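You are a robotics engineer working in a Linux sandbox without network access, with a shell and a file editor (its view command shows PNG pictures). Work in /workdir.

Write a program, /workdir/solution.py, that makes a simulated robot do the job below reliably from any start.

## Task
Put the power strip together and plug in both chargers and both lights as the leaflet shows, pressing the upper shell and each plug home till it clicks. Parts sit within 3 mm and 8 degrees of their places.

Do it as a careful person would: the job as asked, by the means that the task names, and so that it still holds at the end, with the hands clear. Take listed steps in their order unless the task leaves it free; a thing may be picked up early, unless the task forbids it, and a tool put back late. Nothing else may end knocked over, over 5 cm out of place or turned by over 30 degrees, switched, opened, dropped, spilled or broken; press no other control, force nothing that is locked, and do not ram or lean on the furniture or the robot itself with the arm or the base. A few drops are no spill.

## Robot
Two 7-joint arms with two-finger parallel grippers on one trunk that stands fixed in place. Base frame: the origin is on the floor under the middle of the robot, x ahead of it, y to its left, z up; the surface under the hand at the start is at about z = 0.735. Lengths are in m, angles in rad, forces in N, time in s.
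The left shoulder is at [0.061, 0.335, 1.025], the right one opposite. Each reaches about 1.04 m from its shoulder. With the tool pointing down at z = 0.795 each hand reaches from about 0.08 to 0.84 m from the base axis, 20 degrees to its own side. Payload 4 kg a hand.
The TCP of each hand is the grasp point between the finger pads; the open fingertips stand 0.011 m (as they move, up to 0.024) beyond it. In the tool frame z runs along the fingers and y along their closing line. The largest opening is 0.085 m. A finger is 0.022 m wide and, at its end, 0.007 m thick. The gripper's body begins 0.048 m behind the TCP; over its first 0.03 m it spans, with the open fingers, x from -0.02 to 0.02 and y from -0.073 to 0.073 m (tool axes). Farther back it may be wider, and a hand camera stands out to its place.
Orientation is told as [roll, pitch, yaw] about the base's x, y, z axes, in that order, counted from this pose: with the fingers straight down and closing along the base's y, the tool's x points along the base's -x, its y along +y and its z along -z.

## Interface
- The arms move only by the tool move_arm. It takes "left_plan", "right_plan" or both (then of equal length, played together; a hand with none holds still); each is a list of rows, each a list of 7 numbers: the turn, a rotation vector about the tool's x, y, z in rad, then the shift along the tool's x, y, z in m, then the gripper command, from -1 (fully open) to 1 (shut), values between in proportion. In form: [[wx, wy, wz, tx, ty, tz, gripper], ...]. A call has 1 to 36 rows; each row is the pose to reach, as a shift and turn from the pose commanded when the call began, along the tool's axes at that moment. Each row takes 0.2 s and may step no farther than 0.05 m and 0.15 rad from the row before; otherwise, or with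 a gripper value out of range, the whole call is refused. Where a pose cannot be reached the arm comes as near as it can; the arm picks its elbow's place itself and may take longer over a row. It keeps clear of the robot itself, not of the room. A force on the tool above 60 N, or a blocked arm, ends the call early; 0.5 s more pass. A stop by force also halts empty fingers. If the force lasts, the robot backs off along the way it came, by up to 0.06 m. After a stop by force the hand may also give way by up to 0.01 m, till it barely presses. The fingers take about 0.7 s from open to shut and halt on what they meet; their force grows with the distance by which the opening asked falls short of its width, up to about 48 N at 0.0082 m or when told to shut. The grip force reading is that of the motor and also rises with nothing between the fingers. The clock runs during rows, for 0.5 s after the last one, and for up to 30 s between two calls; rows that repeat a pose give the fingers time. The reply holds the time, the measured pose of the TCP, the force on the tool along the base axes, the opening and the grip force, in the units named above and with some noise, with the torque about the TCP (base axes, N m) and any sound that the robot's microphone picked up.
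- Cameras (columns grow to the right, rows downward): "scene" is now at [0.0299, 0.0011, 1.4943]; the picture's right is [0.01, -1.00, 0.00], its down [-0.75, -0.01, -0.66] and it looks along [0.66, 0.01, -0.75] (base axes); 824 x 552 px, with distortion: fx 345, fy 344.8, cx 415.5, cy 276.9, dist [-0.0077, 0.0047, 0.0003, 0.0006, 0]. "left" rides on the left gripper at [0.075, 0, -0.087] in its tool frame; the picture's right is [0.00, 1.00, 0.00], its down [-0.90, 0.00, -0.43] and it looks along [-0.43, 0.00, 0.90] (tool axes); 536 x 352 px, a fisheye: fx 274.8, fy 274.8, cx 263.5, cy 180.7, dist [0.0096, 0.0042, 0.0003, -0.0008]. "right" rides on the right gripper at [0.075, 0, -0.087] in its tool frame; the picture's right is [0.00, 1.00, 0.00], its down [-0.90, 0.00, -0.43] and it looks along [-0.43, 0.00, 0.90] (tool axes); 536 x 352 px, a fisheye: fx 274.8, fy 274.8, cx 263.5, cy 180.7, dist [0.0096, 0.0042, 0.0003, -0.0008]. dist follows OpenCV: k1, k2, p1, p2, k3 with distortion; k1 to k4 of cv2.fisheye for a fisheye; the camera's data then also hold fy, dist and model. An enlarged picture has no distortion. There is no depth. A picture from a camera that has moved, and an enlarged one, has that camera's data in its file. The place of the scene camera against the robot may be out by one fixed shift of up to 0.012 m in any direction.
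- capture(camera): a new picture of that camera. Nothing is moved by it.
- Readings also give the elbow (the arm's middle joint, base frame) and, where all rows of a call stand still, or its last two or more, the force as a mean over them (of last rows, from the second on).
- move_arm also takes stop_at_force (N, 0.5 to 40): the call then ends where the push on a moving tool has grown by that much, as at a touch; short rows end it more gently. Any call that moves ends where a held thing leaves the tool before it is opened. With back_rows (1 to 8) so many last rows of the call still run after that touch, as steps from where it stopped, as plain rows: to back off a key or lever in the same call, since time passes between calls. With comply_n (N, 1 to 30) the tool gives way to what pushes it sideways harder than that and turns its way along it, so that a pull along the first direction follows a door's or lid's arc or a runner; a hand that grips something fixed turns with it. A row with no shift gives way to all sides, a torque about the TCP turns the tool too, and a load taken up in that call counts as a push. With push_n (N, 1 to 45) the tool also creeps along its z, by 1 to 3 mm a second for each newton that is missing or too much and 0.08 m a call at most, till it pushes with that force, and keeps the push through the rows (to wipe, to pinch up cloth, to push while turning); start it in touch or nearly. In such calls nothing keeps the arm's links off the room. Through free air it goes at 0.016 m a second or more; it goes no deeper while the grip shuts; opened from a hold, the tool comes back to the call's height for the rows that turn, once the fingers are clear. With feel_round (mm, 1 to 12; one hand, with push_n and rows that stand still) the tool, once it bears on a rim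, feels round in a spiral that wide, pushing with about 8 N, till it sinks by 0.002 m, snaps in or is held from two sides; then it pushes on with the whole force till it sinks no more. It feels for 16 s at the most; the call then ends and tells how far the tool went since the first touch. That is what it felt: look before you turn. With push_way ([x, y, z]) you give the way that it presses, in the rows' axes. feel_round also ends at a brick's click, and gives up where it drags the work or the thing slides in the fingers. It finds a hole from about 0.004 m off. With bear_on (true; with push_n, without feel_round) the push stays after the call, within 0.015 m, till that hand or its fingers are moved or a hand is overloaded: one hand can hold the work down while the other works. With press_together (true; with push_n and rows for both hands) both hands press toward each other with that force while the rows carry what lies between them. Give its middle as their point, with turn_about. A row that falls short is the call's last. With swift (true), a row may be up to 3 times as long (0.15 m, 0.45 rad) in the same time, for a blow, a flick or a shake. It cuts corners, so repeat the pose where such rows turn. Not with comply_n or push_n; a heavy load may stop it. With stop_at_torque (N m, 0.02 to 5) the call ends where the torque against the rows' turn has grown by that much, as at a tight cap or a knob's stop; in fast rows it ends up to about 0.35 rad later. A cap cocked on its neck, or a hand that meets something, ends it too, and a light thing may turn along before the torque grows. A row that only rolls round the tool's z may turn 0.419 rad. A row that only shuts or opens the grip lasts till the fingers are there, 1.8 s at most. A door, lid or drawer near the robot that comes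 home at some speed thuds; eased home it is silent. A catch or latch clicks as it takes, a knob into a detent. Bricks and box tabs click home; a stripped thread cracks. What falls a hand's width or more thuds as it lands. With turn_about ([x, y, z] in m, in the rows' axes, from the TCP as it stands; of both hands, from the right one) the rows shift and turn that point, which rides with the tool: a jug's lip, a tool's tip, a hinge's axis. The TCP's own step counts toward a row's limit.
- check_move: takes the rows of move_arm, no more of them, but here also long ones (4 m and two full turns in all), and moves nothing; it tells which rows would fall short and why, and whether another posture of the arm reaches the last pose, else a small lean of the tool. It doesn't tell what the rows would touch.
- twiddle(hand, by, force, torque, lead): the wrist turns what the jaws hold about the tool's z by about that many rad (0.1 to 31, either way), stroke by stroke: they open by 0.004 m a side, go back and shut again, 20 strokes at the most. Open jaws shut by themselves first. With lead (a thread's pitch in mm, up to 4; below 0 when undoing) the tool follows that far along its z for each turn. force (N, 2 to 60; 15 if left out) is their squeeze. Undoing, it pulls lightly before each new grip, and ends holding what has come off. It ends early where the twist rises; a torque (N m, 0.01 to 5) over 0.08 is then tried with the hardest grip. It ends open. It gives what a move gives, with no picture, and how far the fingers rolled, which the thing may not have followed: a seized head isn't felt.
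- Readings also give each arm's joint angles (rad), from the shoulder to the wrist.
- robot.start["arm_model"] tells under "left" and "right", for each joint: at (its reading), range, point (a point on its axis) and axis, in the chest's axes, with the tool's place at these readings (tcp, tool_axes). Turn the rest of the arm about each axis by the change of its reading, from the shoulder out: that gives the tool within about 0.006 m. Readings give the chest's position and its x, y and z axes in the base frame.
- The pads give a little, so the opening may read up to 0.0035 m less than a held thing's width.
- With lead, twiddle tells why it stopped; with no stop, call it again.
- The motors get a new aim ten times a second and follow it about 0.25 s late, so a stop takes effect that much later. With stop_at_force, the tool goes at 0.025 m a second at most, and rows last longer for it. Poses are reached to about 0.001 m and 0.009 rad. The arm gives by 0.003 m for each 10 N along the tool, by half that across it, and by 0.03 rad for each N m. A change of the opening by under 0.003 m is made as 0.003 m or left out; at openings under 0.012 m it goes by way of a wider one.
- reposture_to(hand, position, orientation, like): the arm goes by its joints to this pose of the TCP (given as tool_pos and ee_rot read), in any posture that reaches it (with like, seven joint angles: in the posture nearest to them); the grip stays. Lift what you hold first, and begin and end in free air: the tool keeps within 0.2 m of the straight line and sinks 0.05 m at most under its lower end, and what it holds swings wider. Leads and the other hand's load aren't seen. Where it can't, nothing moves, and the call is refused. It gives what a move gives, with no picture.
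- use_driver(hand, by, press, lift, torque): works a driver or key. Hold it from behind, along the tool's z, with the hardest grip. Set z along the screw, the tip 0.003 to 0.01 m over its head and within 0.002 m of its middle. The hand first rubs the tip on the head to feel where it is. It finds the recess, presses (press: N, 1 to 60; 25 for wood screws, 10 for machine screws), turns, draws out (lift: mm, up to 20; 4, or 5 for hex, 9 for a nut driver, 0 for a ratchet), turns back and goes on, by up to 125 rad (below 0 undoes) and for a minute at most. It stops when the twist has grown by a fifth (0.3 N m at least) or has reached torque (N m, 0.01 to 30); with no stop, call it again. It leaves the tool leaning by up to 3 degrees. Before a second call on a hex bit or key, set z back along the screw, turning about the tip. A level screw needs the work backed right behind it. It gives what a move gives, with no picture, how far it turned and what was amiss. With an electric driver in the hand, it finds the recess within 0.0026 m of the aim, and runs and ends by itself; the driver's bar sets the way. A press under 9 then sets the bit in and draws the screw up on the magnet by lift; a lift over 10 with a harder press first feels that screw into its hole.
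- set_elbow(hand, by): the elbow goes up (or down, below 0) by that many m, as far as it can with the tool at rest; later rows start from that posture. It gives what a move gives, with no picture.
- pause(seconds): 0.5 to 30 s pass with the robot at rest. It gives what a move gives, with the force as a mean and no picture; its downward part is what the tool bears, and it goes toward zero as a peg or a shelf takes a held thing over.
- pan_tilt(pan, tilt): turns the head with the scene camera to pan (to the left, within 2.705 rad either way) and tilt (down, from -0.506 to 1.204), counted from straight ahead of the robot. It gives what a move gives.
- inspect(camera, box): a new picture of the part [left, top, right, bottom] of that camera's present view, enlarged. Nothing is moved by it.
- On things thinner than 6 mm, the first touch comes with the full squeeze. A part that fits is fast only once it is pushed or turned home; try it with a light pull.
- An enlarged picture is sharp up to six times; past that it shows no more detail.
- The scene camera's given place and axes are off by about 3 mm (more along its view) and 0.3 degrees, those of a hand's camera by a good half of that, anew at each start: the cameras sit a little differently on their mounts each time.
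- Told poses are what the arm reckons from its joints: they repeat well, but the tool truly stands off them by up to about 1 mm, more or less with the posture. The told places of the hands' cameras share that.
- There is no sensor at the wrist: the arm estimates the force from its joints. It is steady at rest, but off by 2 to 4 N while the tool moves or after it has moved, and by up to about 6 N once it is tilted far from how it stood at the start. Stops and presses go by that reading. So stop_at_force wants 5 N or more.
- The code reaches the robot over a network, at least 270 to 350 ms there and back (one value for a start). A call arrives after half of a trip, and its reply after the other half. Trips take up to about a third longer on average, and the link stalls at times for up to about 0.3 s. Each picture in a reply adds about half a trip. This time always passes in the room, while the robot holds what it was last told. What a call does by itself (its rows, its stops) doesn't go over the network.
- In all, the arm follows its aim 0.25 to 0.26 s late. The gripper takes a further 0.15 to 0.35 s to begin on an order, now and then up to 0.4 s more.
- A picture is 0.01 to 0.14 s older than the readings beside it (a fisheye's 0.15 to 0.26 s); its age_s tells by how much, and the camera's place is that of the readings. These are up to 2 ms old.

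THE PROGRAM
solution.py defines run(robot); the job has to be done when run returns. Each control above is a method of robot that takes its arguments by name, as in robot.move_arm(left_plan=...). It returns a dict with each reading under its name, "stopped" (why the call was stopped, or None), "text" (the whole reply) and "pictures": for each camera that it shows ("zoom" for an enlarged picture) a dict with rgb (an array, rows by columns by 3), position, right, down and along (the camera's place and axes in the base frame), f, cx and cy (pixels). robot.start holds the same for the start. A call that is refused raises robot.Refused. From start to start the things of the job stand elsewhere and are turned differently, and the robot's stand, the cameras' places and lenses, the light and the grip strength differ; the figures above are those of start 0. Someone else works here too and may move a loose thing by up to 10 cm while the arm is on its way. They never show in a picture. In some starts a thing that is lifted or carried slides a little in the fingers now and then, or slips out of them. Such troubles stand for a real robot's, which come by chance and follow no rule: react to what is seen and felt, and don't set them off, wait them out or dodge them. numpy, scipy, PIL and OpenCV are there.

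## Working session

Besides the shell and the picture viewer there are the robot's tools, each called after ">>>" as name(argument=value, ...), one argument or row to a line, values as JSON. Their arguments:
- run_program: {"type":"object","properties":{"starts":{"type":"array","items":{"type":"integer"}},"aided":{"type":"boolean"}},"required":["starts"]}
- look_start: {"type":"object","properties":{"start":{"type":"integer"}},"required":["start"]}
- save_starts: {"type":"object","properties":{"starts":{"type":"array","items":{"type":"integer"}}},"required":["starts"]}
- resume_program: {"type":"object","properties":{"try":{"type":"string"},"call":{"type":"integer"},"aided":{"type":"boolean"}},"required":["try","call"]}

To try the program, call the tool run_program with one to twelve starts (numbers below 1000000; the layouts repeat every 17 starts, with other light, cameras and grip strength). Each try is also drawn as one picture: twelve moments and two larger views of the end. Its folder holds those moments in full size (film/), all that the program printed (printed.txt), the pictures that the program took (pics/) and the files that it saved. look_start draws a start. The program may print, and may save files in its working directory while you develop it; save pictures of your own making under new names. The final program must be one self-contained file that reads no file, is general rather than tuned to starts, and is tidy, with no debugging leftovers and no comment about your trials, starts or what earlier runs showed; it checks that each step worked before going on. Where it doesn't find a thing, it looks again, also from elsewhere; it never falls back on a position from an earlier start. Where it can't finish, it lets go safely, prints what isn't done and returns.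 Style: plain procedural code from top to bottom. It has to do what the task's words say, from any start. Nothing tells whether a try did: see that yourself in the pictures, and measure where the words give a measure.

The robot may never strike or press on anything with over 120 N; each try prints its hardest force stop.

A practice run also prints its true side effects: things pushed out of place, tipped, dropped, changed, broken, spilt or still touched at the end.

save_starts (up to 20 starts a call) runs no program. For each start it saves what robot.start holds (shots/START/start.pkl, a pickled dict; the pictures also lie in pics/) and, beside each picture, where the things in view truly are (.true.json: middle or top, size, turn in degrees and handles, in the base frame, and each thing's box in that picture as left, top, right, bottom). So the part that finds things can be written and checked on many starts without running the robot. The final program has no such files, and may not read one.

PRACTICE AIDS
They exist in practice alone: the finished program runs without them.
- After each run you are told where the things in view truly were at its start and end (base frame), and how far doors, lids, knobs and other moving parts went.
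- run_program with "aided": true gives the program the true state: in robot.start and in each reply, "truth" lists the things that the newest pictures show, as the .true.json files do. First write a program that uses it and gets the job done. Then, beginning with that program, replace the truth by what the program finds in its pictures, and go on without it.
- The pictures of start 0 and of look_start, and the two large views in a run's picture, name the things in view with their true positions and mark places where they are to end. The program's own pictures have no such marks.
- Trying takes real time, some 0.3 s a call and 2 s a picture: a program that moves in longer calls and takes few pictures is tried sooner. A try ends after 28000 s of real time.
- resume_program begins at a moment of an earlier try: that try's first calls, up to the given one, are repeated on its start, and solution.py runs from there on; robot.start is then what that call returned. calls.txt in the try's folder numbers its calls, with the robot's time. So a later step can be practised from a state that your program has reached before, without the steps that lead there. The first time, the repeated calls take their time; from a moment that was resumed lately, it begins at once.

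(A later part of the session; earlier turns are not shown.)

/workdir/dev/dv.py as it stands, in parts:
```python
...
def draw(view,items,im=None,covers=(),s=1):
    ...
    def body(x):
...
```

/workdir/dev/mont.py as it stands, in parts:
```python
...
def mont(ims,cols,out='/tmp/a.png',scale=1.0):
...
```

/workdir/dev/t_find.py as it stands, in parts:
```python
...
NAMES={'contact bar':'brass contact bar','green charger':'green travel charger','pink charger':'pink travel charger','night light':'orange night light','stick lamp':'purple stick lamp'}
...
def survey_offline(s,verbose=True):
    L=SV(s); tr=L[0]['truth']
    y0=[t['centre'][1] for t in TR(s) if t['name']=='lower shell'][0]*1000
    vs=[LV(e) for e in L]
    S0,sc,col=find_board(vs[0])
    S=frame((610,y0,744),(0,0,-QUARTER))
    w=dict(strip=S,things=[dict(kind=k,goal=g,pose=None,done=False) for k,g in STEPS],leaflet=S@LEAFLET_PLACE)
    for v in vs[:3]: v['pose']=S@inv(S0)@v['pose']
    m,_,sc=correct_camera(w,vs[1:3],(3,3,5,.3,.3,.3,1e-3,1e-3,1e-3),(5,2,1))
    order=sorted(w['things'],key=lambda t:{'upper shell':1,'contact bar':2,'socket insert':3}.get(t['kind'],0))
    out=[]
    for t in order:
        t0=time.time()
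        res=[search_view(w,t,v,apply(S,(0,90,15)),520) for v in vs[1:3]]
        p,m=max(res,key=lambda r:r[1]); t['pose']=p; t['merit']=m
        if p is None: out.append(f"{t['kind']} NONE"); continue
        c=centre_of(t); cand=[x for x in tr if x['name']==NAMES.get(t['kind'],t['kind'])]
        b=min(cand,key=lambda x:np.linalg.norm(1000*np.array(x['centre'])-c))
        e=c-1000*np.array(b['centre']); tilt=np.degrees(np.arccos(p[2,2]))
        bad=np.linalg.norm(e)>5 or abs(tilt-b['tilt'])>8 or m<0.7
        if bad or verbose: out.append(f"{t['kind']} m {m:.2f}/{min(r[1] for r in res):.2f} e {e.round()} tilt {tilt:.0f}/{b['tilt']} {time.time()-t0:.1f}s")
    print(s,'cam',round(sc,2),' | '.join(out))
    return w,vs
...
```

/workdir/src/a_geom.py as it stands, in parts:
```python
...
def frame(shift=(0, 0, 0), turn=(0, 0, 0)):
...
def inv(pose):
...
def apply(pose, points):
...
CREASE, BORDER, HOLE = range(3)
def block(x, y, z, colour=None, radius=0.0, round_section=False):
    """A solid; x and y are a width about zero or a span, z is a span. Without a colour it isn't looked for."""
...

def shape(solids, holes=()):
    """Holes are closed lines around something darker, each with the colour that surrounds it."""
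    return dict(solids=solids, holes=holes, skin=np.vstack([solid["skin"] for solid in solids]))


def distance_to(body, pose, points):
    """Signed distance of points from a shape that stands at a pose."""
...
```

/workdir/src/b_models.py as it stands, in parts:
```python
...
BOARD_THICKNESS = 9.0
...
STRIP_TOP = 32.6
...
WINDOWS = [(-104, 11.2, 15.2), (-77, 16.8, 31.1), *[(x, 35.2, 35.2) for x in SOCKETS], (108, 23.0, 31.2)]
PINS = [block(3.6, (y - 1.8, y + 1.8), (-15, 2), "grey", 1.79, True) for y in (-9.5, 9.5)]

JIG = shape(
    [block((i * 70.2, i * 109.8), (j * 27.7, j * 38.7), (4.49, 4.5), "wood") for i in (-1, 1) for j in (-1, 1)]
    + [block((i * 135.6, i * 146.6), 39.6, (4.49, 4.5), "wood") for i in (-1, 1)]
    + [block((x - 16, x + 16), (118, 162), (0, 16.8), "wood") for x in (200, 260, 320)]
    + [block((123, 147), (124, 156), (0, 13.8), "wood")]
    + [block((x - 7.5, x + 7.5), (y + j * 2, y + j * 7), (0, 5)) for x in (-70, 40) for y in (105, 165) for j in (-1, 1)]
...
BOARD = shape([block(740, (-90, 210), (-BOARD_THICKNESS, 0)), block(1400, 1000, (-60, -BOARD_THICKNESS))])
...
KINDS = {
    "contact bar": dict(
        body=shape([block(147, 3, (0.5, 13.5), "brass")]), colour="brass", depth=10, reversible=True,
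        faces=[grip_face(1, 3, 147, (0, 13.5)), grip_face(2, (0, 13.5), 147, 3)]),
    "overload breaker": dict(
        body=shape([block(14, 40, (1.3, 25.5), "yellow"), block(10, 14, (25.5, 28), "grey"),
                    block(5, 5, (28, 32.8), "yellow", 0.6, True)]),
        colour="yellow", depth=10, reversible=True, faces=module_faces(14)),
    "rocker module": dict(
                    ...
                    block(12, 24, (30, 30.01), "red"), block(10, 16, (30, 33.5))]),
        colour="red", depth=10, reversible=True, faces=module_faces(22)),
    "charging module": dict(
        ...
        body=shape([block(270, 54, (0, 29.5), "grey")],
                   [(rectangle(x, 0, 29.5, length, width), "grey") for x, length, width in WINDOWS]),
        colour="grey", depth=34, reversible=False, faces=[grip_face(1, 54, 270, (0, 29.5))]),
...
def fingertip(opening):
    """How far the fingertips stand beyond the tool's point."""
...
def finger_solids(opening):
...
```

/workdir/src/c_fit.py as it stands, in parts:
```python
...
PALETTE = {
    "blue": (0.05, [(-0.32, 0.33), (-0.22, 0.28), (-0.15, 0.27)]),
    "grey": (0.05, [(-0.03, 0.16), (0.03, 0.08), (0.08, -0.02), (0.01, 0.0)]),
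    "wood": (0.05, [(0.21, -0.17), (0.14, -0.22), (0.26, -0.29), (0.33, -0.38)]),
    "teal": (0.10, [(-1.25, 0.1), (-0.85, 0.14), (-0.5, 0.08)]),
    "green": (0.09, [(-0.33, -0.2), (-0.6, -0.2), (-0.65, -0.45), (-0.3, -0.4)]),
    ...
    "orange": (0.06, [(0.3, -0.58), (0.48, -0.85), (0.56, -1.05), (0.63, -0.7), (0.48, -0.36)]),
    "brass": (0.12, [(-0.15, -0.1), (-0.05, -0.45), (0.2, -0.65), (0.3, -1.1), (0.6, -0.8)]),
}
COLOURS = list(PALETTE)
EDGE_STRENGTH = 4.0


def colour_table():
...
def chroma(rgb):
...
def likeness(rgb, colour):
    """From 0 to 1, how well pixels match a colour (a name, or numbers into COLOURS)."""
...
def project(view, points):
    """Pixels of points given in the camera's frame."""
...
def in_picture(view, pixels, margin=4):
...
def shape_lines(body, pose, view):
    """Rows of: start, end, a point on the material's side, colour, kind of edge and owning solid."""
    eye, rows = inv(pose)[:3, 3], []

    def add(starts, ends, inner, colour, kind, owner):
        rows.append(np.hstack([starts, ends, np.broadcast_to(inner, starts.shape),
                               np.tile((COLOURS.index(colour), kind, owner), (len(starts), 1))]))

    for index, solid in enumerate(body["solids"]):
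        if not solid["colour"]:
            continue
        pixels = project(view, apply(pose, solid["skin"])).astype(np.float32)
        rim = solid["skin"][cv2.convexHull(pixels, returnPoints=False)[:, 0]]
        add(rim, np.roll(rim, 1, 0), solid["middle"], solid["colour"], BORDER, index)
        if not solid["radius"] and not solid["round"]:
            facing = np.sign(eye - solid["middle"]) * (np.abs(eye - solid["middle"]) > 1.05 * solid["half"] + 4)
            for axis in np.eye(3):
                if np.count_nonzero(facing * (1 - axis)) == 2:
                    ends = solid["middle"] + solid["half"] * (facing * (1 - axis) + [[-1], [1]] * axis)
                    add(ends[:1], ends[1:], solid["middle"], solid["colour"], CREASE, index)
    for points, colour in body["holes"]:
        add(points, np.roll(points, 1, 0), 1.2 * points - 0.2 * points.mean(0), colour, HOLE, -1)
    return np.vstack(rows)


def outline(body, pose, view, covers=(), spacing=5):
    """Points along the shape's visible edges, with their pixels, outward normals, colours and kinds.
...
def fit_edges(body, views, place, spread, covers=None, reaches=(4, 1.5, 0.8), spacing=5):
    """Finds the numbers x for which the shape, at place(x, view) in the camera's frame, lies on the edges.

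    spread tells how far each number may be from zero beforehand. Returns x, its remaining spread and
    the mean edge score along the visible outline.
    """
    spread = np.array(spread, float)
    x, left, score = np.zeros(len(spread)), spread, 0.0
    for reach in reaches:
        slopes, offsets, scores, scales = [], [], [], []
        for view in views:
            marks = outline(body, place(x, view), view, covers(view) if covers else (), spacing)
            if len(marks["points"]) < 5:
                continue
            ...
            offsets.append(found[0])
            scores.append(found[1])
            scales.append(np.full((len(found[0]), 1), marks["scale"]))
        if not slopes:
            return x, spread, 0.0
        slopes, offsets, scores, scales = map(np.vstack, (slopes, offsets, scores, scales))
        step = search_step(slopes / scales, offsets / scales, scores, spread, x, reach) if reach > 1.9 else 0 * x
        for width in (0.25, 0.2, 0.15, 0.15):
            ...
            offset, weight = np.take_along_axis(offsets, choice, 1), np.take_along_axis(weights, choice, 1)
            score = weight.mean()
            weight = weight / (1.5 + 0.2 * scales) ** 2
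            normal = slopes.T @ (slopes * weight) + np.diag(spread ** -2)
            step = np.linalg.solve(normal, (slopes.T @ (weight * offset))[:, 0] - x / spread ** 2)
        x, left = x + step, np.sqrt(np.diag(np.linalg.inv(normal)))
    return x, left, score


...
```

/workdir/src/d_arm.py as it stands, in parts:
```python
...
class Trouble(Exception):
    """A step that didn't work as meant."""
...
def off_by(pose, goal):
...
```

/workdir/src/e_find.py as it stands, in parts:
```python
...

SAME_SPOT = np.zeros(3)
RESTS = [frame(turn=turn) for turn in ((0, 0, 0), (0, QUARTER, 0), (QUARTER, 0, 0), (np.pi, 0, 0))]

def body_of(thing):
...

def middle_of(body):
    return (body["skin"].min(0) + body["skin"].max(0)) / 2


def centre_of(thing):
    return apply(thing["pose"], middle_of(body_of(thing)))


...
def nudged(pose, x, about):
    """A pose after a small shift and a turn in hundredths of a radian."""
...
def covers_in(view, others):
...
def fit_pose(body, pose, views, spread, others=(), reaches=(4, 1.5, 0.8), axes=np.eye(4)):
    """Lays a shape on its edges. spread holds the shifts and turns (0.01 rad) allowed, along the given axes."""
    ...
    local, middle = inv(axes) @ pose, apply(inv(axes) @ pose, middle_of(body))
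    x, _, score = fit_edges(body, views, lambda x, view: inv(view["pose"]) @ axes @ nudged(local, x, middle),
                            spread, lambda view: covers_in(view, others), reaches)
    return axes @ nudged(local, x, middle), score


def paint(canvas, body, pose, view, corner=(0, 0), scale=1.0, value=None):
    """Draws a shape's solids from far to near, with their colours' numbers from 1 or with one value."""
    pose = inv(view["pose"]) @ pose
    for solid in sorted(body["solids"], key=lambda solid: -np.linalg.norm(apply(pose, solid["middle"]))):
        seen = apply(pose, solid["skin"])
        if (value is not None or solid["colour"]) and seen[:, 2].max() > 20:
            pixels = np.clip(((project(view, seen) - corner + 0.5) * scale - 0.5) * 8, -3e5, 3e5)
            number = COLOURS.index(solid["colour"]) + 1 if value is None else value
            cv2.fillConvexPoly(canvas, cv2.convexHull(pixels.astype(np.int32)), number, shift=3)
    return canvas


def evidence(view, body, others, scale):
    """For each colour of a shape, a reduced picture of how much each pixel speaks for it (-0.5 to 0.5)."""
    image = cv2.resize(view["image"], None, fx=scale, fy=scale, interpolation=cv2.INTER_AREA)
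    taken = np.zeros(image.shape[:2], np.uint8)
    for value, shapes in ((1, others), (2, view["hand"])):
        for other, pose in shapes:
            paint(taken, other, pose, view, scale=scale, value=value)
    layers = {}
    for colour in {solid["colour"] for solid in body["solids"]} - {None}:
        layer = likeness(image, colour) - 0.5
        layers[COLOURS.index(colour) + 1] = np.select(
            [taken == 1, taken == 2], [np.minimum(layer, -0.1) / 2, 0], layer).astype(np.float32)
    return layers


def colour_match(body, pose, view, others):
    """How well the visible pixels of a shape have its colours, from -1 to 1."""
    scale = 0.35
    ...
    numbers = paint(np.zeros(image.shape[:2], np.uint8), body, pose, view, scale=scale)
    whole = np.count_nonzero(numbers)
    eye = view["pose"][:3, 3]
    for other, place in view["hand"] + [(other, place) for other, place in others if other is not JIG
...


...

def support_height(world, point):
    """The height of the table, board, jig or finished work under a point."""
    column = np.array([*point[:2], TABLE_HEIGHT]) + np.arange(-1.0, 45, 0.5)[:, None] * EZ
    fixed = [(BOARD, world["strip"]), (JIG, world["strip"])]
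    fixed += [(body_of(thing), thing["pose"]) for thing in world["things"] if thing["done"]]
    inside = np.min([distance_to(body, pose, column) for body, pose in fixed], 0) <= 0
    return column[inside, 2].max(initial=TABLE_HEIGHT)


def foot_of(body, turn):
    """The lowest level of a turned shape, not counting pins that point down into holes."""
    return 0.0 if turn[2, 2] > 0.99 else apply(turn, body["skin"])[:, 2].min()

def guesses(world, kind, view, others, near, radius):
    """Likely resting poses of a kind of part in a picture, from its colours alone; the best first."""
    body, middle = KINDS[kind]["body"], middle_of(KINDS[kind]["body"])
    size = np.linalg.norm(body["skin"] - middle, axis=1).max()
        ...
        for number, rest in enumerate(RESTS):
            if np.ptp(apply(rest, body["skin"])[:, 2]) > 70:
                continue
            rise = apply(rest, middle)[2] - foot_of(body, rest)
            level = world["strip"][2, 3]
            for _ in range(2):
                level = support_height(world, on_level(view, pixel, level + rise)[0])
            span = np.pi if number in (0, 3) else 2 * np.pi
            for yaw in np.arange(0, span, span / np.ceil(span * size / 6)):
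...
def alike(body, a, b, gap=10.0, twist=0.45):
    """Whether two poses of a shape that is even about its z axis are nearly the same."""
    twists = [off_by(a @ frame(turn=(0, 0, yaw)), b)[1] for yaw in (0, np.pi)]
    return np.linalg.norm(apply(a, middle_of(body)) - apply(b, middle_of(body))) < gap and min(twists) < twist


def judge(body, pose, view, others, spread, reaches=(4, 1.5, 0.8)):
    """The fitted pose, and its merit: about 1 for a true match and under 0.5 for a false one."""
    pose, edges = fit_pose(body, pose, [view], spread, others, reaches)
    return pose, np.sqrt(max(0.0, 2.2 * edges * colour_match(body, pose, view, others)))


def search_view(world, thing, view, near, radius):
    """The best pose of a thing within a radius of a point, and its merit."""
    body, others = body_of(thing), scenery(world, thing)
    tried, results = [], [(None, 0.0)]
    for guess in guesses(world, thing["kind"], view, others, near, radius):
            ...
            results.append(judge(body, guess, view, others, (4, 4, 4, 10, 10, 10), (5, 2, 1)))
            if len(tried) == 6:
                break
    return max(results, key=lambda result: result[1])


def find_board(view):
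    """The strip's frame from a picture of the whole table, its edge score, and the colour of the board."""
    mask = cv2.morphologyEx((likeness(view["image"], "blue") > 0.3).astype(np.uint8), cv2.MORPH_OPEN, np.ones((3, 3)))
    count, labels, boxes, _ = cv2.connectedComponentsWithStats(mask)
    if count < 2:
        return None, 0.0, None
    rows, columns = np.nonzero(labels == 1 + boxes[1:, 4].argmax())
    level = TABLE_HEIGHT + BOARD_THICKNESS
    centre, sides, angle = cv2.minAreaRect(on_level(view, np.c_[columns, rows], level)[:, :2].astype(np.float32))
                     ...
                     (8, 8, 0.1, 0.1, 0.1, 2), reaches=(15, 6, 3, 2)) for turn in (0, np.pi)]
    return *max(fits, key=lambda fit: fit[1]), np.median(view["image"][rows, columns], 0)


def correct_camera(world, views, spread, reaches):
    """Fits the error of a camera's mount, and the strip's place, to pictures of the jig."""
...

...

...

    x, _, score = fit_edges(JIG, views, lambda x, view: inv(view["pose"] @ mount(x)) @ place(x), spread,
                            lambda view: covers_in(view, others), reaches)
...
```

View /tmp/a.png

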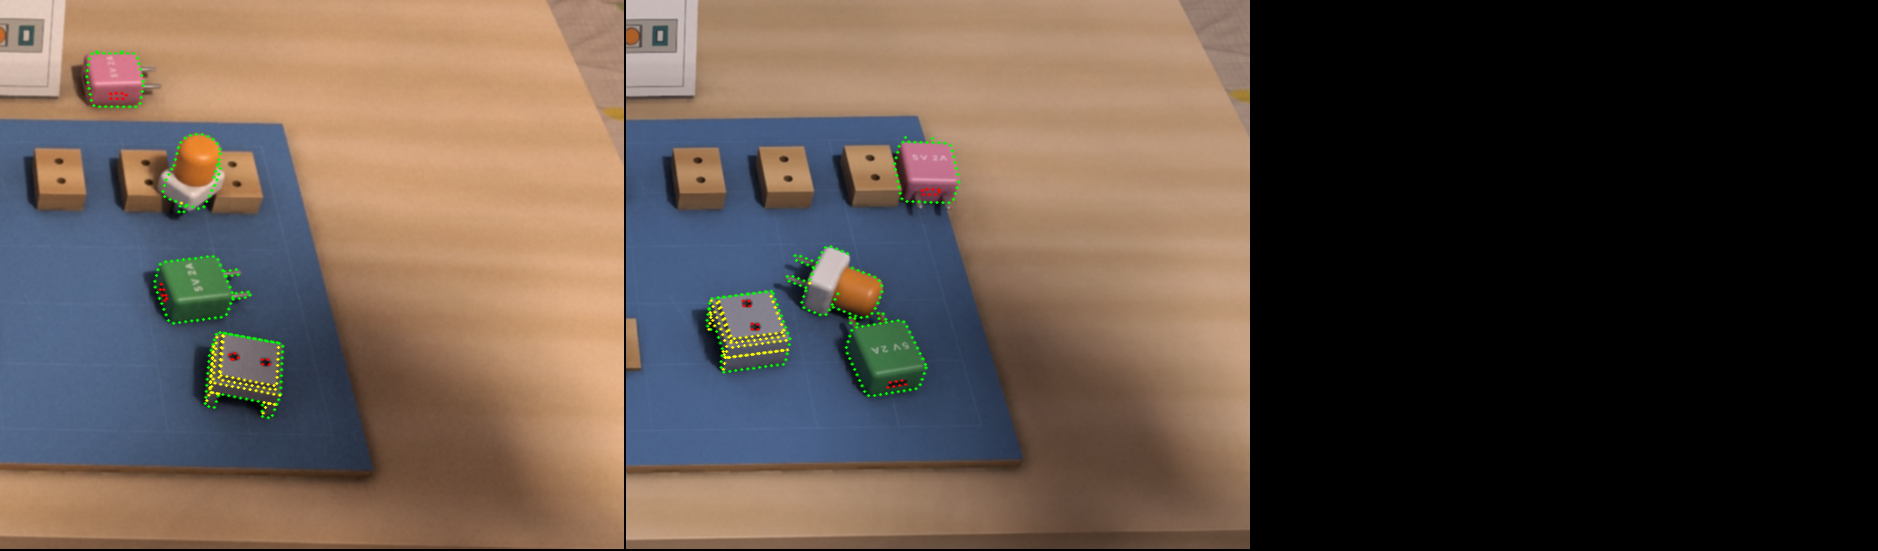

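```bash
cd /workdir && python3 - <<'E'
s=open('src/b_models.py').read()
s=s.replace('(-15, 2), "grey", 1.79','(-15, 2), "steel", 1.79')
open('src/b_models.py','w').write(s)
s=open('src/c_fit.py').read()
s=s.replace('''    "brass": (0.12,''','''    "steel": (0.3, [(-0.1, 0.2), (0.3, -0.3)]),
    "brass": (0.12,''')
s=s.replace('''        add(rim, np.roll(rim, 1, 0), solid["middle"], solid["colour"], BORDER, index)''','''        add(rim, np.roll(rim, 1, 0), solid["middle"], solid["colour"],
            CREASE if solid["colour"] == "steel" else BORDER, index)''')
s=s.replace('''    spread tells how far each number may be from zero beforehand. Returns x, its remaining spread and
    the mean edge score along the visible outline.
    """
    spread = np.array(spread, float)
    x, left, score = np.zeros(len(spread)), spread, 0.0
    for reach in reaches:
        slopes, offsets, scores, scales = [], [], [], []''','''    spread tells how far each number may be from zero beforehand. Returns x, the mean edge score along
    the visible outline, and the length of outline that the pictures bear out less the length they belie.
    """
    spread = np.array(spread, float)
    x, weight, kinds, scales = np.zeros(len(spread)), None, None, None
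    for reach in reaches:
        slopes, offsets, scores, scales, kinds = [], [], [], [], []''')
s=s.replace('''            scales.append(np.full((len(found[0]), 1), marks["scale"]))
        if not slopes:
            return x, spread, 0.0
        slopes, offsets, scores, scales = map(np.vstack, (slopes, offsets, scores, scales))''','''            scales.append(np.full((len(found[0]), 1), marks["scale"]))
            kinds.append(marks["kinds"][:, None])
        if not slopes:
            return x, 0.0, 0.0
        slopes, offsets, scores, scales, kinds = map(np.vstack, (slopes, offsets, scores, scales, kinds))''')
s=s.replace('''            score = weight.mean()
            weight = weight / (1.5 + 0.2 * scales) ** 2
            normal = slopes.T @ (slopes * weight) + np.diag(spread ** -2)
            step = np.linalg.solve(normal, (slopes.T @ (weight * offset))[:, 0] - x / spread ** 2)
        x, left = x + step, np.sqrt(np.diag(np.linalg.inv(normal)))
    return x, left, score''','''            trust = weight / (1.5 + 0.2 * scales) ** 2
            normal = slopes.T @ (slopes * trust) + np.diag(spread ** -2)
            step = np.linalg.solve(normal, (slopes.T @ (trust * offset))[:, 0] - x / spread ** 2)
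        x = x + step
    return x, weight.mean(), ((weight - CHANCE_SCORE[kinds]) * spacing / scales).sum()''')
s=s.replace('EDGE_STRENGTH = 4.0\n','EDGE_STRENGTH = 4.0\nCHANCE_SCORE = np.array([0.08, 0.2, 0.12])\n')
open('src/c_fit.py','w').write(s)
s=open('src/e_find.py').read()
s=s.replace('''    x, _, score = fit_edges(body, views, lambda x, view: inv(view["pose"]) @ axes @ nudged(local, x, middle),
                            spread, lambda view: covers_in(view, others), reaches)
    return axes @ nudged(local, x, middle), score''','''    x, score, support = fit_edges(body, views, lambda x, view: inv(view["pose"]) @ axes @ nudged(local, x, middle),
                                  spread, lambda view: covers_in(view, others), reaches)
    return axes @ nudged(local, x, middle), score, support''')
s=s.replace('''    for value, shapes in ((1, others), (2, view["hand"])):
        for other, pose in shapes:
            paint(taken, other, pose, view, scale=scale, value=value)
    layers = {}
    for colour in {solid["colour"] for solid in body["solids"]} - {None}:
        layer = likeness(image, colour) - 0.5
        layers[COLOURS.index(colour) + 1] = np.select(
            [taken == 1, taken == 2], [np.minimum(layer, -0.1) / 2, 0], layer).astype(np.float32)''','''    for value, shapes in ((2, others), (3, view["hand"])):
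        for other, pose in shapes:
            paint(taken, other, pose, view, scale=scale, value=1 if other is JIG else value)
    layers = {}
    for colour in {solid["colour"] for solid in body["solids"]} - {None, "steel"}:
        layer = likeness(image, colour) - 0.5
        explained = taken >= (1 if colour in ("grey", "brass") else 2)
        layers[COLOURS.index(colour) + 1] = np.select(
            [taken == 3, explained], [0, np.minimum(layer, -0.1) / 2], layer).astype(np.float32)''')
s=s.replace('''    """The fitted pose, and its merit: about 1 for a true match and under 0.5 for a false one."""
    pose, edges = fit_pose(body, pose, [view], spread, others, reaches)
    return pose, np.sqrt(max(0.0, 2.2 * edges * colour_match(body, pose, view, others)))''','''    """The fitted pose, its merit (about 1 if true, under 0.5 if false) and the weight of its evidence."""
    pose, edges, support = fit_pose(body, pose, [view], spread, others, reaches)
    colours = max(0.0, colour_match(body, pose, view, others))
    return pose, np.sqrt(2.2 * edges * colours), support * colours''')
s=s.replace('''[(None, 0.0)]''','''[(None, 0.0, 0.0)]''').replace('len(tried) == 6','len(tried) == 12')
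s=s.replace('''    return max(results, key=lambda result: result[1])''','''    return max(results, key=lambda result: result[2])''')
s=s.replace('''    return *max(fits, key=lambda fit: fit[1]), np''','''    return *max(fits, key=lambda fit: fit[1])[:2], np''')
s=s.replace("x, _, score = fit_edges(JIG","x, score, _ = fit_edges(JIG")
open('src/e_find.py','w').write(s)
s=open('dev/t_find.py').read()
s=s.replace("p,m=max(res,key=lambda r:r[1])","p,m,su=max(res,key=lambda r:r[2])").replace("m {m:.2f}/{min(r[1] for r in res):.2f}","m {m:.2f} s {su:.0f}").replace(" {time.time()-t0:.1f}s","").replace("m<0.7","m<0.55")
open('dev/t_find.py','w').write(s)
E
python3 dev/t_find.py q 0 1 2 3 4 5 6 7 8
```

```text
0 cam 0.54 overload breaker m 0.56 s 17 e [-3. -1. -0.] tilt 180/0 | pink charger m 0.90 s 49 e [ 6. -3. -7.] tilt 77/76 | stick lamp m 0.84 s 17 e [ 15.  -3. -14.] tilt 1/0 | contact bar m 0.56 s 42 e [1. 0. 0.] tilt 178/0
1 cam 0.54 stick lamp m 0.83 s 19 e [ 16.  -1. -14.] tilt 0/0 | upper shell m 0.90 s 374 e [ 7.  1. -2.] tilt 2/0 | contact bar m 0.50 s 34 e [ 1.  0. -1.] tilt 3/0 | contact bar m 0.50 s 33 e [ 1.  0. -1.] tilt 176/0
2 cam 0.53 overload breaker m 0.46 s 17 e [ 3.  1. -0.] tilt 0/0 | rocker module m 0.16 s 2 e [2. 0. 0.] tilt 0/0 | stick lamp m 0.80 s 16 e [ 16.  -2. -14.] tilt 1/0
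3 cam 0.52 rocker module m 0.45 s 15 e [2. 1. 0.] tilt 1/0 | green charger m 1.00 s 36 e [ 17.  -4. -16.] tilt 0/0 | stick lamp m 0.76 s 15 e [ 15.  -1. -14.] tilt 1/0 | contact bar m 0.54 s 39 e [ 2.  0. -1.] tilt 3/0 | contact bar m 0.51 s 35 e [ 1.  0. -1.] tilt 2/0 | socket insert m 0.78 s 96 e [-4.  1.  4.] tilt 12/15
4 cam 0.55 green charger m 0.81 s 42 e [ 3. -2. -4.] tilt 84/78 | pink charger m 0.74 s 28 e [ 4. -1. -4.] tilt 99/99 | stick lamp m 0.81 s 17 e [ 16.  -0. -15.] tilt 1/0 | contact bar m 0.53 s 38 e [ 2.  0. -1.] tilt 177/0 | contact bar m 0.50 s 32 e [ 1.  0. -0.] tilt 177/0
5 cam 0.51 overload breaker m 0.46 s 12 e [-3. -2. -0.] tilt 180/0 | night light m 0.71 s 18 e [ 17.  -6. -16.] tilt 2/0 | stick lamp m 0.76 s 14 e [ 16.  -2. -14.] tilt 1/0 | upper shell m 0.73 s 147 e [-1. -1. -0.] tilt 179/0 | contact bar m 0.55 s 40 e [ 1. -0. -1.] tilt 3/0
6 cam 0.53 overload breaker m 0.50 s 13 e [-4. -2.  1.] tilt 180/0 | pink charger m 0.60 s 15 e [ 9. -2. -3.] tilt 86/75 | stick lamp m 0.85 s 17 e [ 16.  -3. -14.] tilt 1/0 | contact bar m 0.52 s 35 e [ 1.  0. -1.] tilt 3/0 | contact bar m 0.51 s 34 e [ 1.  0. -0.] tilt 3/0
7 cam 0.54 overload breaker m 0.63 s 23 e [-4. -2.  1.] tilt 179/0 | stick lamp m 0.84 s 19 e [ 16.  -2. -14.] tilt 1/0 | contact bar m 0.54 s 39 e [ 1.  0. -0.] tilt 177/0 | contact bar m 0.52 s 37 e [ 1.  0. -0.] tilt 177/0 | socket insert m 0.84 s 128 e [ 5. -2. -4.] tilt 14/15
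8 cam 0.55 overload breaker m 0.51 s 20 e [ 3.  1. -0.] tilt 0/0 | stick lamp m 0.80 s 17 e [ 15.  -2. -14.] tilt 1/0 | upper shell m 0.91 s 392 e [ 7.  1. -4.] tilt 2/0 | contact bar m 0.62 s 41 e [  1. -30.  -1.] tilt 4/0
```

```bash
cd /workdir && cat > /tmp/t.py <<'E'
exec(open('/workdir/dev/t_find.py').read().split("if __name__")[0])
ims=[]
for s in (2,3,5,8,11,13):
    w,vs=survey_offline(s,False)
    v=vs[1]; S0,sc,col=find_board(vs[0])
    for k in ('rocker module','overload breaker','contact bar','upper shell'):
        t=[t for t in w['things'] if t['kind']==k][0]
        n=paint(np.zeros(v['image'].shape[:2],np.uint8),body_of(t),t['pose'],v)
        n=n*cv2.erode((n>0).astype(np.uint8),np.ones((5,5)))
        for c in np.unique(n)[1:]:
            px=v['image'][n==c]; ch=chroma(px)
            print('   ',k,COLOURS[c-1],np.percentile(ch,[15,50,85],axis=0).T.ravel(),np.median(px,0).round(),likeness(px,COLOURS[c-1]).mean().round(2),'board',chroma(col))
    ims.append(draw(vs[1],[(body_of(t),t['pose']) for t in w['things'] if t['pose'] is not None])[60:,80:])
mont(ims[:4],2)
E
python3 /tmp/t.py | grep -v cam
```

```text
    rocker module grey [-0.11 -0.07  0.01  0.12  0.19  0.23] [35. 38. 46.] 0.52 board [-0.29  0.32]
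    rocker module red [ 1.04  1.4   1.46 -0.08 -0.06  0.02] [167.  35.  32.] 0.96 board [-0.29  0.32]
    overload breaker grey [ 0.01  0.1   0.17 -0.72 -0.25  0.06] [51. 48. 40.] 0.38 board [-0.29  0.32]
    overload breaker yellow [ 0.13  0.17  0.18 -1.12 -0.87 -0.5 ] [116.  98.  40.] 0.86 board [-0.29  0.32]
    contact bar brass [-0.1   0.1   0.26 -0.64 -0.48 -0.4 ] [58. 53. 29.] 0.84 board [-0.29  0.32]
    upper shell grey [-0.08  0.02  0.02  0.01  0.02  0.16] [143. 141. 146.] 0.83 board [-0.29  0.32]
    rocker module grey [-0.07 -0.03  0.04  0.12  0.18  0.23] [34. 35. 43.] 0.66 board [-0.25  0.32]
    rocker module red [ 1.09  1.45  1.5  -0.08 -0.06  0.02] [165.  33.  30.] 0.97 board [-0.25  0.32]
    overload breaker grey [ 0.05  0.13  0.2  -0.75 -0.24  0.05] [51. 46. 38.] 0.38 board [-0.25  0.32]
    overload breaker yellow [ 0.17  0.2   0.21 -1.12 -0.88 -0.57] [113.  91.  38.] 0.96 board [-0.25  0.32]
    contact bar brass [-0.08  0.13  0.31 -0.64 -0.49 -0.39] [56. 49. 27.] 0.82 board [-0.25  0.32]
    upper shell grey [-0.01  0.05  0.06  0.01  0.02  0.12] [139. 132. 136.] 0.87 board [-0.25  0.32]
    rocker module grey [0.01 0.04 0.12 0.04 0.11 0.14] [44. 41. 44.] 0.81 board [-0.19  0.25]
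    rocker module red [ 1.14  1.5   1.56 -0.16 -0.13 -0.05] [192.  37.  31.] 0.99 board [-0.19  0.25]
    overload breaker yellow [ 0.23  0.26  0.27 -1.2  -0.93 -0.56] [131. 100.  38.] 0.72 board [-0.19  0.25]
    contact bar brass [-0.02  0.2   0.39 -0.73 -0.56 -0.46] [71. 56. 28.] 0.84 board [-0.19  0.25]
    upper shell grey [ 0.03  0.11  0.12 -0.06 -0.05  0.08] [165. 147. 140.] 0.74 board [-0.19  0.25]
    rocker module grey [-0.05 -0.01  0.06  0.1   0.18  0.21] [37. 36. 43.] 0.78 board [-0.24  0.31]
    rocker module red [ 1.08  1.46  1.51 -0.12 -0.08  0.  ] [170.  33.  30.] 0.98 board [-0.24  0.31]
    overload breaker grey [ 0.06  0.16  0.21 -0.72 -0.24  0.05] [52. 45. 38.] 0.37 board [-0.24  0.31]
    overload breaker yellow [ 0.19  0.21  0.22 -1.15 -0.9  -0.52] [119.  95.  37.] 0.88 board [-0.24  0.31]
    contact bar brass [-0.07  0.13  0.33 -0.64 -0.51 -0.41] [56. 49. 26.] 0.83 board [-0.24  0.31]
    upper shell grey [-0.04  0.07  0.07 -0.01  0.    0.17] [150. 140. 142.] 0.86 board [-0.24  0.31]
    rocker module grey [-0.02  0.01  0.08  0.05  0.13  0.16] [41. 40. 44.] 0.87 board [-0.22  0.27]
    rocker module red [ 1.08  1.47  1.53 -0.14 -0.13 -0.04] [185.  36.  31.] 0.98 board [-0.22  0.27]
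    overload breaker grey [ 0.09  0.18  0.24 -0.75 -0.31 -0.01] [58. 50. 40.] 0.3 board [-0.22  0.27]
    overload breaker yellow [ 0.21  0.24  0.24 -1.2  -0.95 -0.56] [130. 102.  37.] 0.89 board [-0.22  0.27]
    contact bar brass [-0.05  0.14  0.36 -0.7  -0.54 -0.47] [60. 54. 27.] 0.85 board [-0.22  0.27]
    upper shell grey [-0.03  0.09  0.1  -0.05 -0.04  0.13] [162. 148. 143.] 0.85 board [-0.22  0.27]
    rocker module grey [-0.06 -0.02  0.06  0.09  0.16  0.2 ] [37. 37. 43.] 0.8 board [-0.24  0.3 ]
    rocker module red [ 1.08  1.45  1.53 -0.11 -0.08 -0.  ] [171.  34.  30.] 0.98 board [-0.24  0.3 ]
    overload breaker yellow [ 0.17  0.21  0.22 -1.15 -0.88 -0.47] [113.  91.  37.] 0.8 board [-0.24  0.3 ]
    contact bar brass [-0.08  0.03  0.3  -0.61 -0.48 -0.4 ] [50. 51. 28.] 0.86 board [-0.24  0.3 ]
    upper shell grey [-0.02  0.06  0.07 -0.02 -0.01  0.13] [151. 141. 141.] 0.87 board [-0.24  0.3 ]
```

View /tmp/a.png

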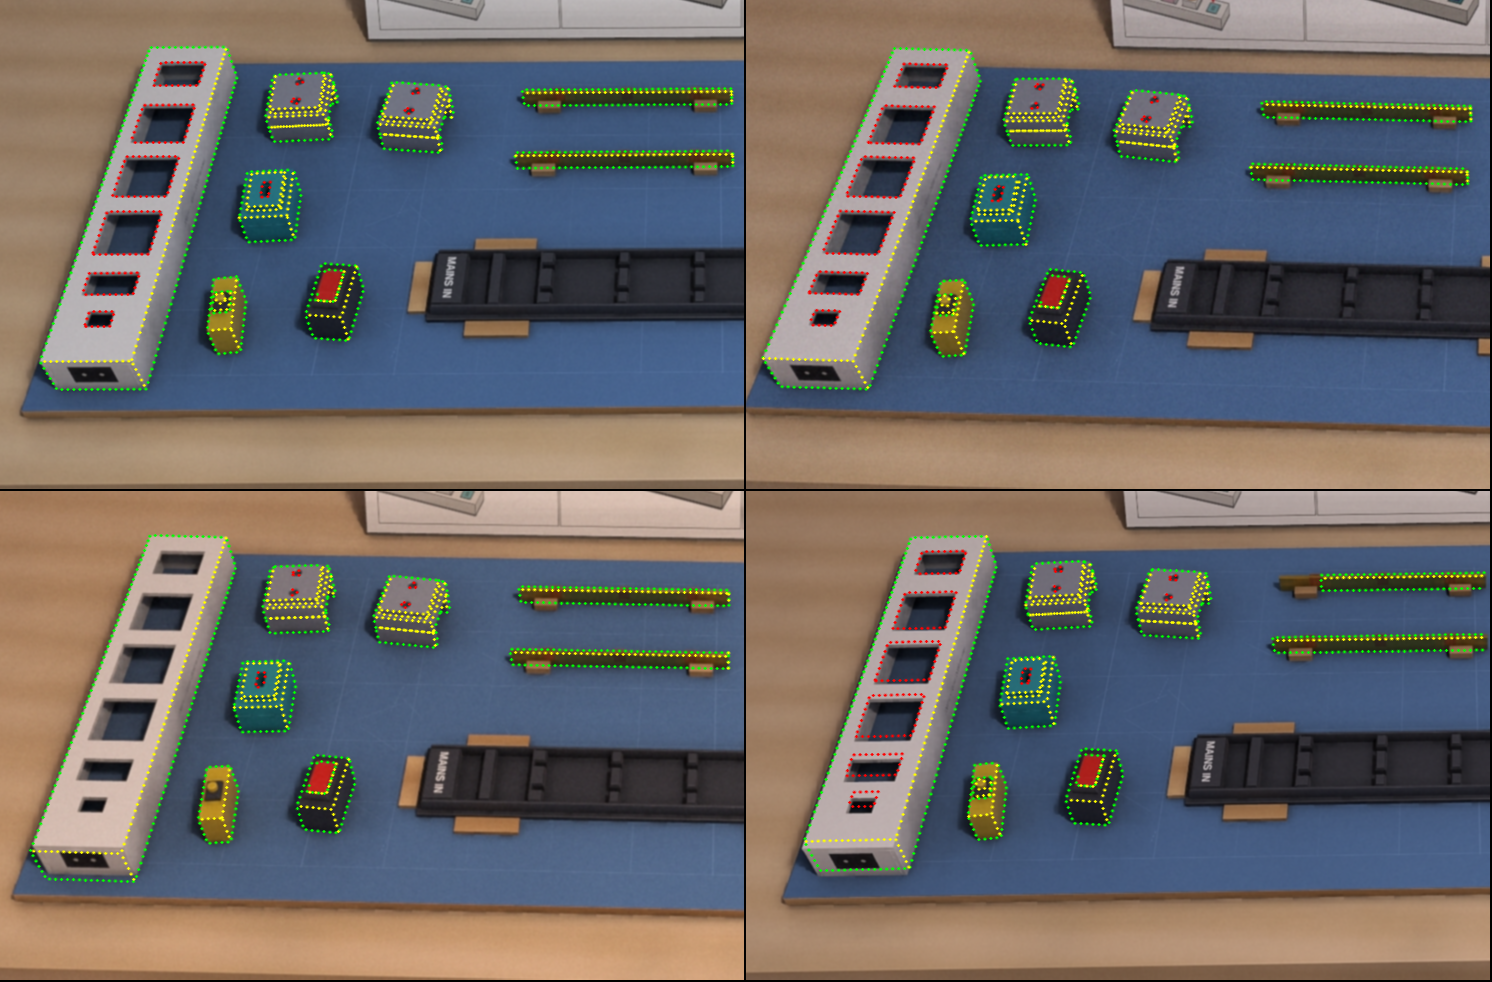

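```bash
cd /workdir && python3 - <<'E'
s=open('src/a_geom.py').read()
s=s.replace('''def shape(solids, holes=()):
    """Holes are closed lines around something darker, each with the colour that surrounds it."""
    return dict(solids=solids, holes=holes, skin=np.vstack([solid["skin"] for solid in solids]))''','''def shape(solids, holes=(), even=True):
    """Holes are closed lines on top, each with the colour around it. An even shape looks the same end for end."""
    skin = np.vstack([solid["skin"] for solid in solids])
    return dict(solids=solids, holes=holes, even=even, skin=skin, middle=(skin.min(0) + skin.max(0)) / 2)''')
open('src/a_geom.py','w').write(s)
s=open('src/b_models.py').read()
s=s.replace('''for x, length, width in WINDOWS]),''','''for x, length, width in WINDOWS], even=False),''')
s=s.replace('colour="brass", depth=10, reversible=True','colour="brass", depth=10, reversible=False')
s=s.replace('colour="yellow", depth=10, reversible=True','colour="yellow", depth=10, reversible=False')
s=s.replace('colour="red", depth=10, reversible=True','colour="red", depth=10, reversible=False')
s+='''

def hand_cover(opening):
    """What of the hand can hide things from its own camera."""
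    return shape(finger_solids(opening)[:6] + [block(38, opening + 64, (-100, fingertip(opening) - 46))])
'''
open('src/b_models.py','w').write(s)
s=open('src/c_fit.py').read()
s=s.replace('[(-0.03, 0.16), (0.03, 0.08)','[(-0.03, 0.18), (0.03, 0.08)')
s=s.replace('COLOURS = list(PALETTE)','COLOURS = list(PALETTE)\nBOARD_COLOUR = np.array([0.77, 1.0, 1.365])')
open('src/c_fit.py','w').write(s)
s=open('src/e_find.py').read()
s=s.replace('''def middle_of(body):
    return (body["skin"].min(0) + body["skin"].max(0)) / 2


''','').replace('SAME_SPOT = np.zeros(3)\n','')
s=s.replace('middle_of(body_of(thing))','body_of(thing)["middle"]').replace('middle_of(KINDS[kind]["body"])','KINDS[kind]["body"]["middle"]').replace('middle_of(body)','body["middle"]')
s=s.replace('''    pose = inv(view["pose"]) @ pose
    for solid in sorted(body["solids"], key=lambda solid: -np.linalg.norm(apply(pose, solid["middle"]))):
        seen = apply(pose, solid["skin"])
        if (value is not None or solid["colour"]) and seen[:, 2].max() > 20:
            pixels = np.clip(((project(view, seen) - corner + 0.5) * scale - 0.5) * 8, -3e5, 3e5)
            number = COLOURS.index(solid["colour"]) + 1 if value is None else value
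            cv2.fillConvexPoly(canvas, cv2.convexHull(pixels.astype(np.int32)), number, shift=3)
    return canvas''','''    pose = inv(view["pose"]) @ pose
    solids = sorted(body["solids"], key=lambda solid: -np.linalg.norm(apply(pose, solid["middle"])))
    if value is None:
        patches = [(solid["skin"], COLOURS.index(solid["colour"]) + 1) for solid in solids if solid["colour"]]
        patches += [(line, 0) for line, _ in body["holes"] if inv(pose)[2, 3] > line[0, 2]]
    else:
        patches = [(solid["skin"], value) for solid in solids]
    for points, number in patches:
        seen = apply(pose, points)
        if seen[:, 2].max() > 20:
            pixels = np.clip(((project(view, seen) - corner + 0.5) * scale - 0.5) * 8, -3e5, 3e5)
            cv2.fillConvexPoly(canvas, cv2.convexHull(pixels.astype(np.int32)), number, shift=3)
    return canvas''')
a=s.index('def support_height');b=s.index('def guesses')
s=s[:a]+'''def support_height(world, point):
    """The height of the table, the board or the strip as far as it is built, under a point."""
    x, y, _ = apply(inv(world["strip"]), point)
    if abs(x) < 135 and abs(y) < 27:
        closed = any(thing["done"] and thing["kind"] == "upper shell" for thing in world["things"])
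        return world["strip"][2, 3] + (STRIP_TOP if closed else 12.0)
    on_board = distance_to(shape(BOARD["solids"][:1]), np.eye(4), (x, y, -1)) < 0
    return world["strip"][2, 3] - (0.0 if on_board else BOARD_THICKNESS)


'''+s[b:]
s=s.replace('rise = apply(rest, middle)[2] - foot_of(body, rest)','rise = np.ptp(apply(rest, body["skin"])[:, 2]) / 2')
s=s.replace('''            if np.ptp(apply(rest, body["skin"])[:, 2]) > 70:
                continue
            rise = np.ptp(apply(rest, body["skin"])[:, 2]) / 2
''','''            rise = np.ptp(apply(rest, body["skin"])[:, 2]) / 2
            if rise > 35:
                continue
''')
s=s.replace('span = np.pi if number in (0, 3) else 2 * np.pi','span = np.pi if body["even"] and number in (0, 3) else 2 * np.pi')
s=s.replace('''    """Whether two poses of a shape that is even about its z axis are nearly the same."""
    twists = [off_by(a @ frame(turn=(0, 0, yaw)), b)[1] for yaw in (0, np.pi)]''','''    """Whether a shape looks nearly the same in two poses."""
    twists = [off_by(a @ frame(turn=(0, 0, yaw)), b)[1] for yaw in (0, np.pi * body["even"])]''')
s=s.replace('support * colours','support * colours * (1 + 0.3 * pose[2, 2])')
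s=s.replace('''    whole = np.count_nonzero(numbers)
''','''    inside = in_picture(view, project(view, apply(inv(view["pose"]) @ pose, body["skin"])), -8).mean()
    whole = np.count_nonzero(numbers) * (1.0 if inside > 0.9 else 3.0)
''')
s=s.replace('''def find_board(view):
    """The strip's frame from a picture of the whole table, its edge score, and the colour of the board."""
    mask = cv2.morphologyEx((likeness(view["image"], "blue") > 0.3).astype(np.uint8), cv2.MORPH_OPEN, np.ones((3, 3)))
    count, labels, boxes, _ = cv2.connectedComponentsWithStats(mask)
    if count < 2:
        return None, 0.0, None
    rows, columns = np.nonzero(labels == 1 + boxes[1:, 4].argmax())
''','''def board_pixels(view):
    mask = cv2.morphologyEx((likeness(view["image"], "blue") > 0.3).astype(np.uint8), cv2.MORPH_OPEN, np.ones((3, 3)))
    count, labels, boxes, _ = cv2.connectedComponentsWithStats(mask)
    if count < 2:
        raise Trouble("the blue work board isn't in view")
    return np.nonzero(labels == 1 + boxes[1:, 4].argmax())


def colour_cast(view):
    """A camera's tint, from how the board looks in it."""
    colour = np.median(view["image"][board_pixels(view)], 0)
    return colour / colour[1] / BOARD_COLOUR


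def find_board(view):
    """The strip's frame from a picture of the whole table, and its edge score."""
    rows, columns = board_pixels(view)
''')
s=s.replace('''    return *max(fits, key=lambda fit: fit[1])[:2], np.median(view["image"][rows, columns], 0)''','''    return max(fits, key=lambda fit: fit[1])[:2]''')
open('src/e_find.py','w').write(s)
s=open('dev/t_find.py').read()
s=s.replace("S0,sc,col=find_board(vs[0])","""S0,sc=find_board(vs[0]); c=colour_cast(vs[0])
    for v in vs[:3]: v['image']/=np.float32(c)
    c=colour_cast(vs[3]); vs[3]['image']/=np.float32(c); vs[3]['hand']=[(hand_cover(85),vs[3]['tool'])]""")
s=s.replace("m<0.55","m<0.45")
s=s.replace("""    print(s,'cam'""","""    correct_camera(w,vs[3:],(2,2,2,.3,.3,.3,1e-3,1e-3,1e-3),(5,2,1))
    for t in order:
        if t['pose'] is None or apply(inv(S),centre_of(t))[0]<170: continue
        p,m,su=search_view(w,t,vs[3],centre_of(t),25)
        if p is None: out.append(f"TOP {t['kind']} NONE"); continue
        c=apply(p,body_of(t)['middle']); cand=[x for x in tr if x['name']==NAMES.get(t['kind'],t['kind'])]
        b=min(cand,key=lambda x:np.linalg.norm(1000*np.array(x['centre'])-c))
        e=c-1000*np.array(b['centre']); tilt=np.degrees(np.arccos(p[2,2]))
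        if verbose or np.linalg.norm(e)>4 or abs(tilt-b['tilt'])>6 or m<0.55: out.append(f"TOP {t['kind']} m {m:.2f} s {su:.0f} e {e.round()} tilt {tilt:.0f}/{b['tilt']}")
    print(s,'cam'""")
open('dev/t_find.py','w').write(s)
E
python3 dev/t_find.py q 0 1 2 3 4 5 6 7 8 & python3 dev/t_find.py q 9 10 11 12 13 14 15 16; wait
```

```text
9 cam 0.54 night light m 0.84 s 53 e [ 8. -2. -8.] tilt 89/90 | stick lamp m 0.77 s 23 e [ 5. -1. -3.] tilt 1/0
10 cam 0.56 night light m 0.95 s 62 e [ 8. -4. -8.] tilt 98/99 | stick lamp m 0.76 s 21 e [ 4. -0. -3.] tilt 1/0 | TOP night light m 0.90 s 53 e [ 3. -2. -5.] tilt 98/99
11 cam 0.55 stick lamp m 0.81 s 24 e [ 5. -1. -3.] tilt 1/0 | contact bar m 0.65 s 56 e [  2. -30.  -1.] tilt 4/0
12 cam 0.5 stick lamp m 0.76 s 22 e [ 5. -1. -4.] tilt 1/0
13 cam 0.52 stick lamp m 0.79 s 23 e [ 4. -1. -3.] tilt 1/0 | contact bar m 0.60 s 47 e [  1. -29.  -1.] tilt 3/0 | contact bar m 0.58 s 43 e [  2. -29.  -2.] tilt 4/0
14 cam 0.54 pink charger m 0.74 s 29 e [ 7. -2. -7.] tilt 92/101 | stick lamp m 0.77 s 22 e [ 4. -1. -3.] tilt 1/0 | contact bar m 0.61 s 44 e [  2. -30.  -2.] tilt 4/0 | TOP pink charger m 0.77 s 29 e [ 6. -1. -8.] tilt 90/101
15 cam 0.55 night light m 0.57 s 19 e [-4.  2.  3.] tilt 96/90 | stick lamp m 0.75 s 21 e [ 5. -1. -3.] tilt 1/0 | TOP night light m 0.48 s 11 e [-4.  1.  1.] tilt 91/90
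16 cam 0.56 overload breaker m 0.42 s 17 e [ 4.  1. -1.] tilt 0/0 | stick lamp m 0.88 s 30 e [ 5. -1. -4.] tilt 1/0 | upper shell m 0.75 s 316 e [-22.  -0.  -1.] tilt 1/0 | TOP night light m 0.65 s 29 e [-3.  2.  3.] tilt 92/90
0 cam 0.54 overload breaker m 0.44 s 19 e [ 3.  2. -1.] tilt 0/0 | pink charger m 0.92 s 55 e [ 6. -3. -7.] tilt 77/76 | stick lamp m 0.80 s 23 e [ 4. -1. -3.] tilt 1/0 | TOP pink charger m 0.87 s 50 e [ 4. -2. -7.] tilt 80/76
1 cam 0.54 stick lamp m 0.76 s 22 e [ 5. -0. -4.] tilt 1/0 | TOP green charger m 0.73 s 20 e [  2. -11.  -0.] tilt 93/90
2 cam 0.55 stick lamp m 0.76 s 21 e [ 4. -1. -3.] tilt 1/0 | TOP green charger m 0.39 s 3 e [-10.   7.   5.] tilt 90/90
3 cam 0.53 stick lamp m 0.76 s 22 e [ 5. -1. -4.] tilt 1/0
4 cam 0.55 green charger m 0.79 s 41 e [ 3. -2. -4.] tilt 83/78 | pink charger m 0.72 s 25 e [ 4. -1. -4.] tilt 99/99 | stick lamp m 0.77 s 23 e [ 5. -0. -3.] tilt 1/0 | TOP green charger m 0.78 s 40 e [ 3. -2. -4.] tilt 81/78 | TOP pink charger m 0.72 s 23 e [ 4. -0. -6.] tilt 91/99
5 cam 0.5 stick lamp m 0.82 s 25 e [ 5. -1. -4.] tilt 1/0
6 cam 0.54 pink charger m 0.55 s 11 e [-2. -9. -3.] tilt 94/75 | upper shell m 0.73 s 256 e [ 3. -6. -1.] tilt 4/0 | TOP pink charger m 0.90 s 34 e [ 6.  2. -3.] tilt 84/75 | TOP socket insert m 0.09 s 0 e [ 8.  1. -2.] tilt 0/0
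7 cam 0.54 stick lamp m 0.78 s 23 e [ 5. -1. -4.] tilt 1/0 | socket insert m 0.86 s 176 e [ 6. -3. -5.] tilt 15/15 | TOP night light m 0.54 s 18 e [-1.  0.  1.] tilt 90/90 | TOP socket insert m 0.88 s 183 e [ 4. -2. -3.] tilt 14/15
8 cam 0.56 stick lamp m 0.77 s 23 e [ 4. -1. -4.] tilt 1/0
```

```bash
cd /workdir
cat > /tmp/t.py <<'E'
exec(open('/workdir/dev/t_find.py').read().split("if __name__")[0])
ims=[]
for s in (16,6):
    w,vs=survey_offline(s,False)
    ims.append(draw(vs[1],[(body_of(t),t['pose']) for t in w['things'] if t['pose'] is not None]))
    ims.append(cv2.cvtColor((255*likeness(vs[1]['image'],'grey')).astype(np.uint8),cv2.COLOR_GRAY2BGR))
mont(ims[:4],2)
E
python3 /tmp/t.py
```

```text
16 cam 0.56 overload breaker m 0.42 s 17 e [ 4.  1. -1.] tilt 0/0 | stick lamp m 0.88 s 30 e [ 5. -1. -4.] tilt 1/0 | upper shell m 0.75 s 316 e [-22.  -0.  -1.] tilt 1/0 | TOP night light m 0.65 s 29 e [-3.  2.  3.] tilt 92/90
6 cam 0.54 pink charger m 0.55 s 11 e [-2. -9. -3.] tilt 94/75 | upper shell m 0.73 s 256 e [ 3. -6. -1.] tilt 4/0 | TOP pink charger m 0.90 s 34 e [ 6.  2. -3.] tilt 84/75 | TOP socket insert m 0.09 s 0 e [ 8.  1. -2.] tilt 0/0
```

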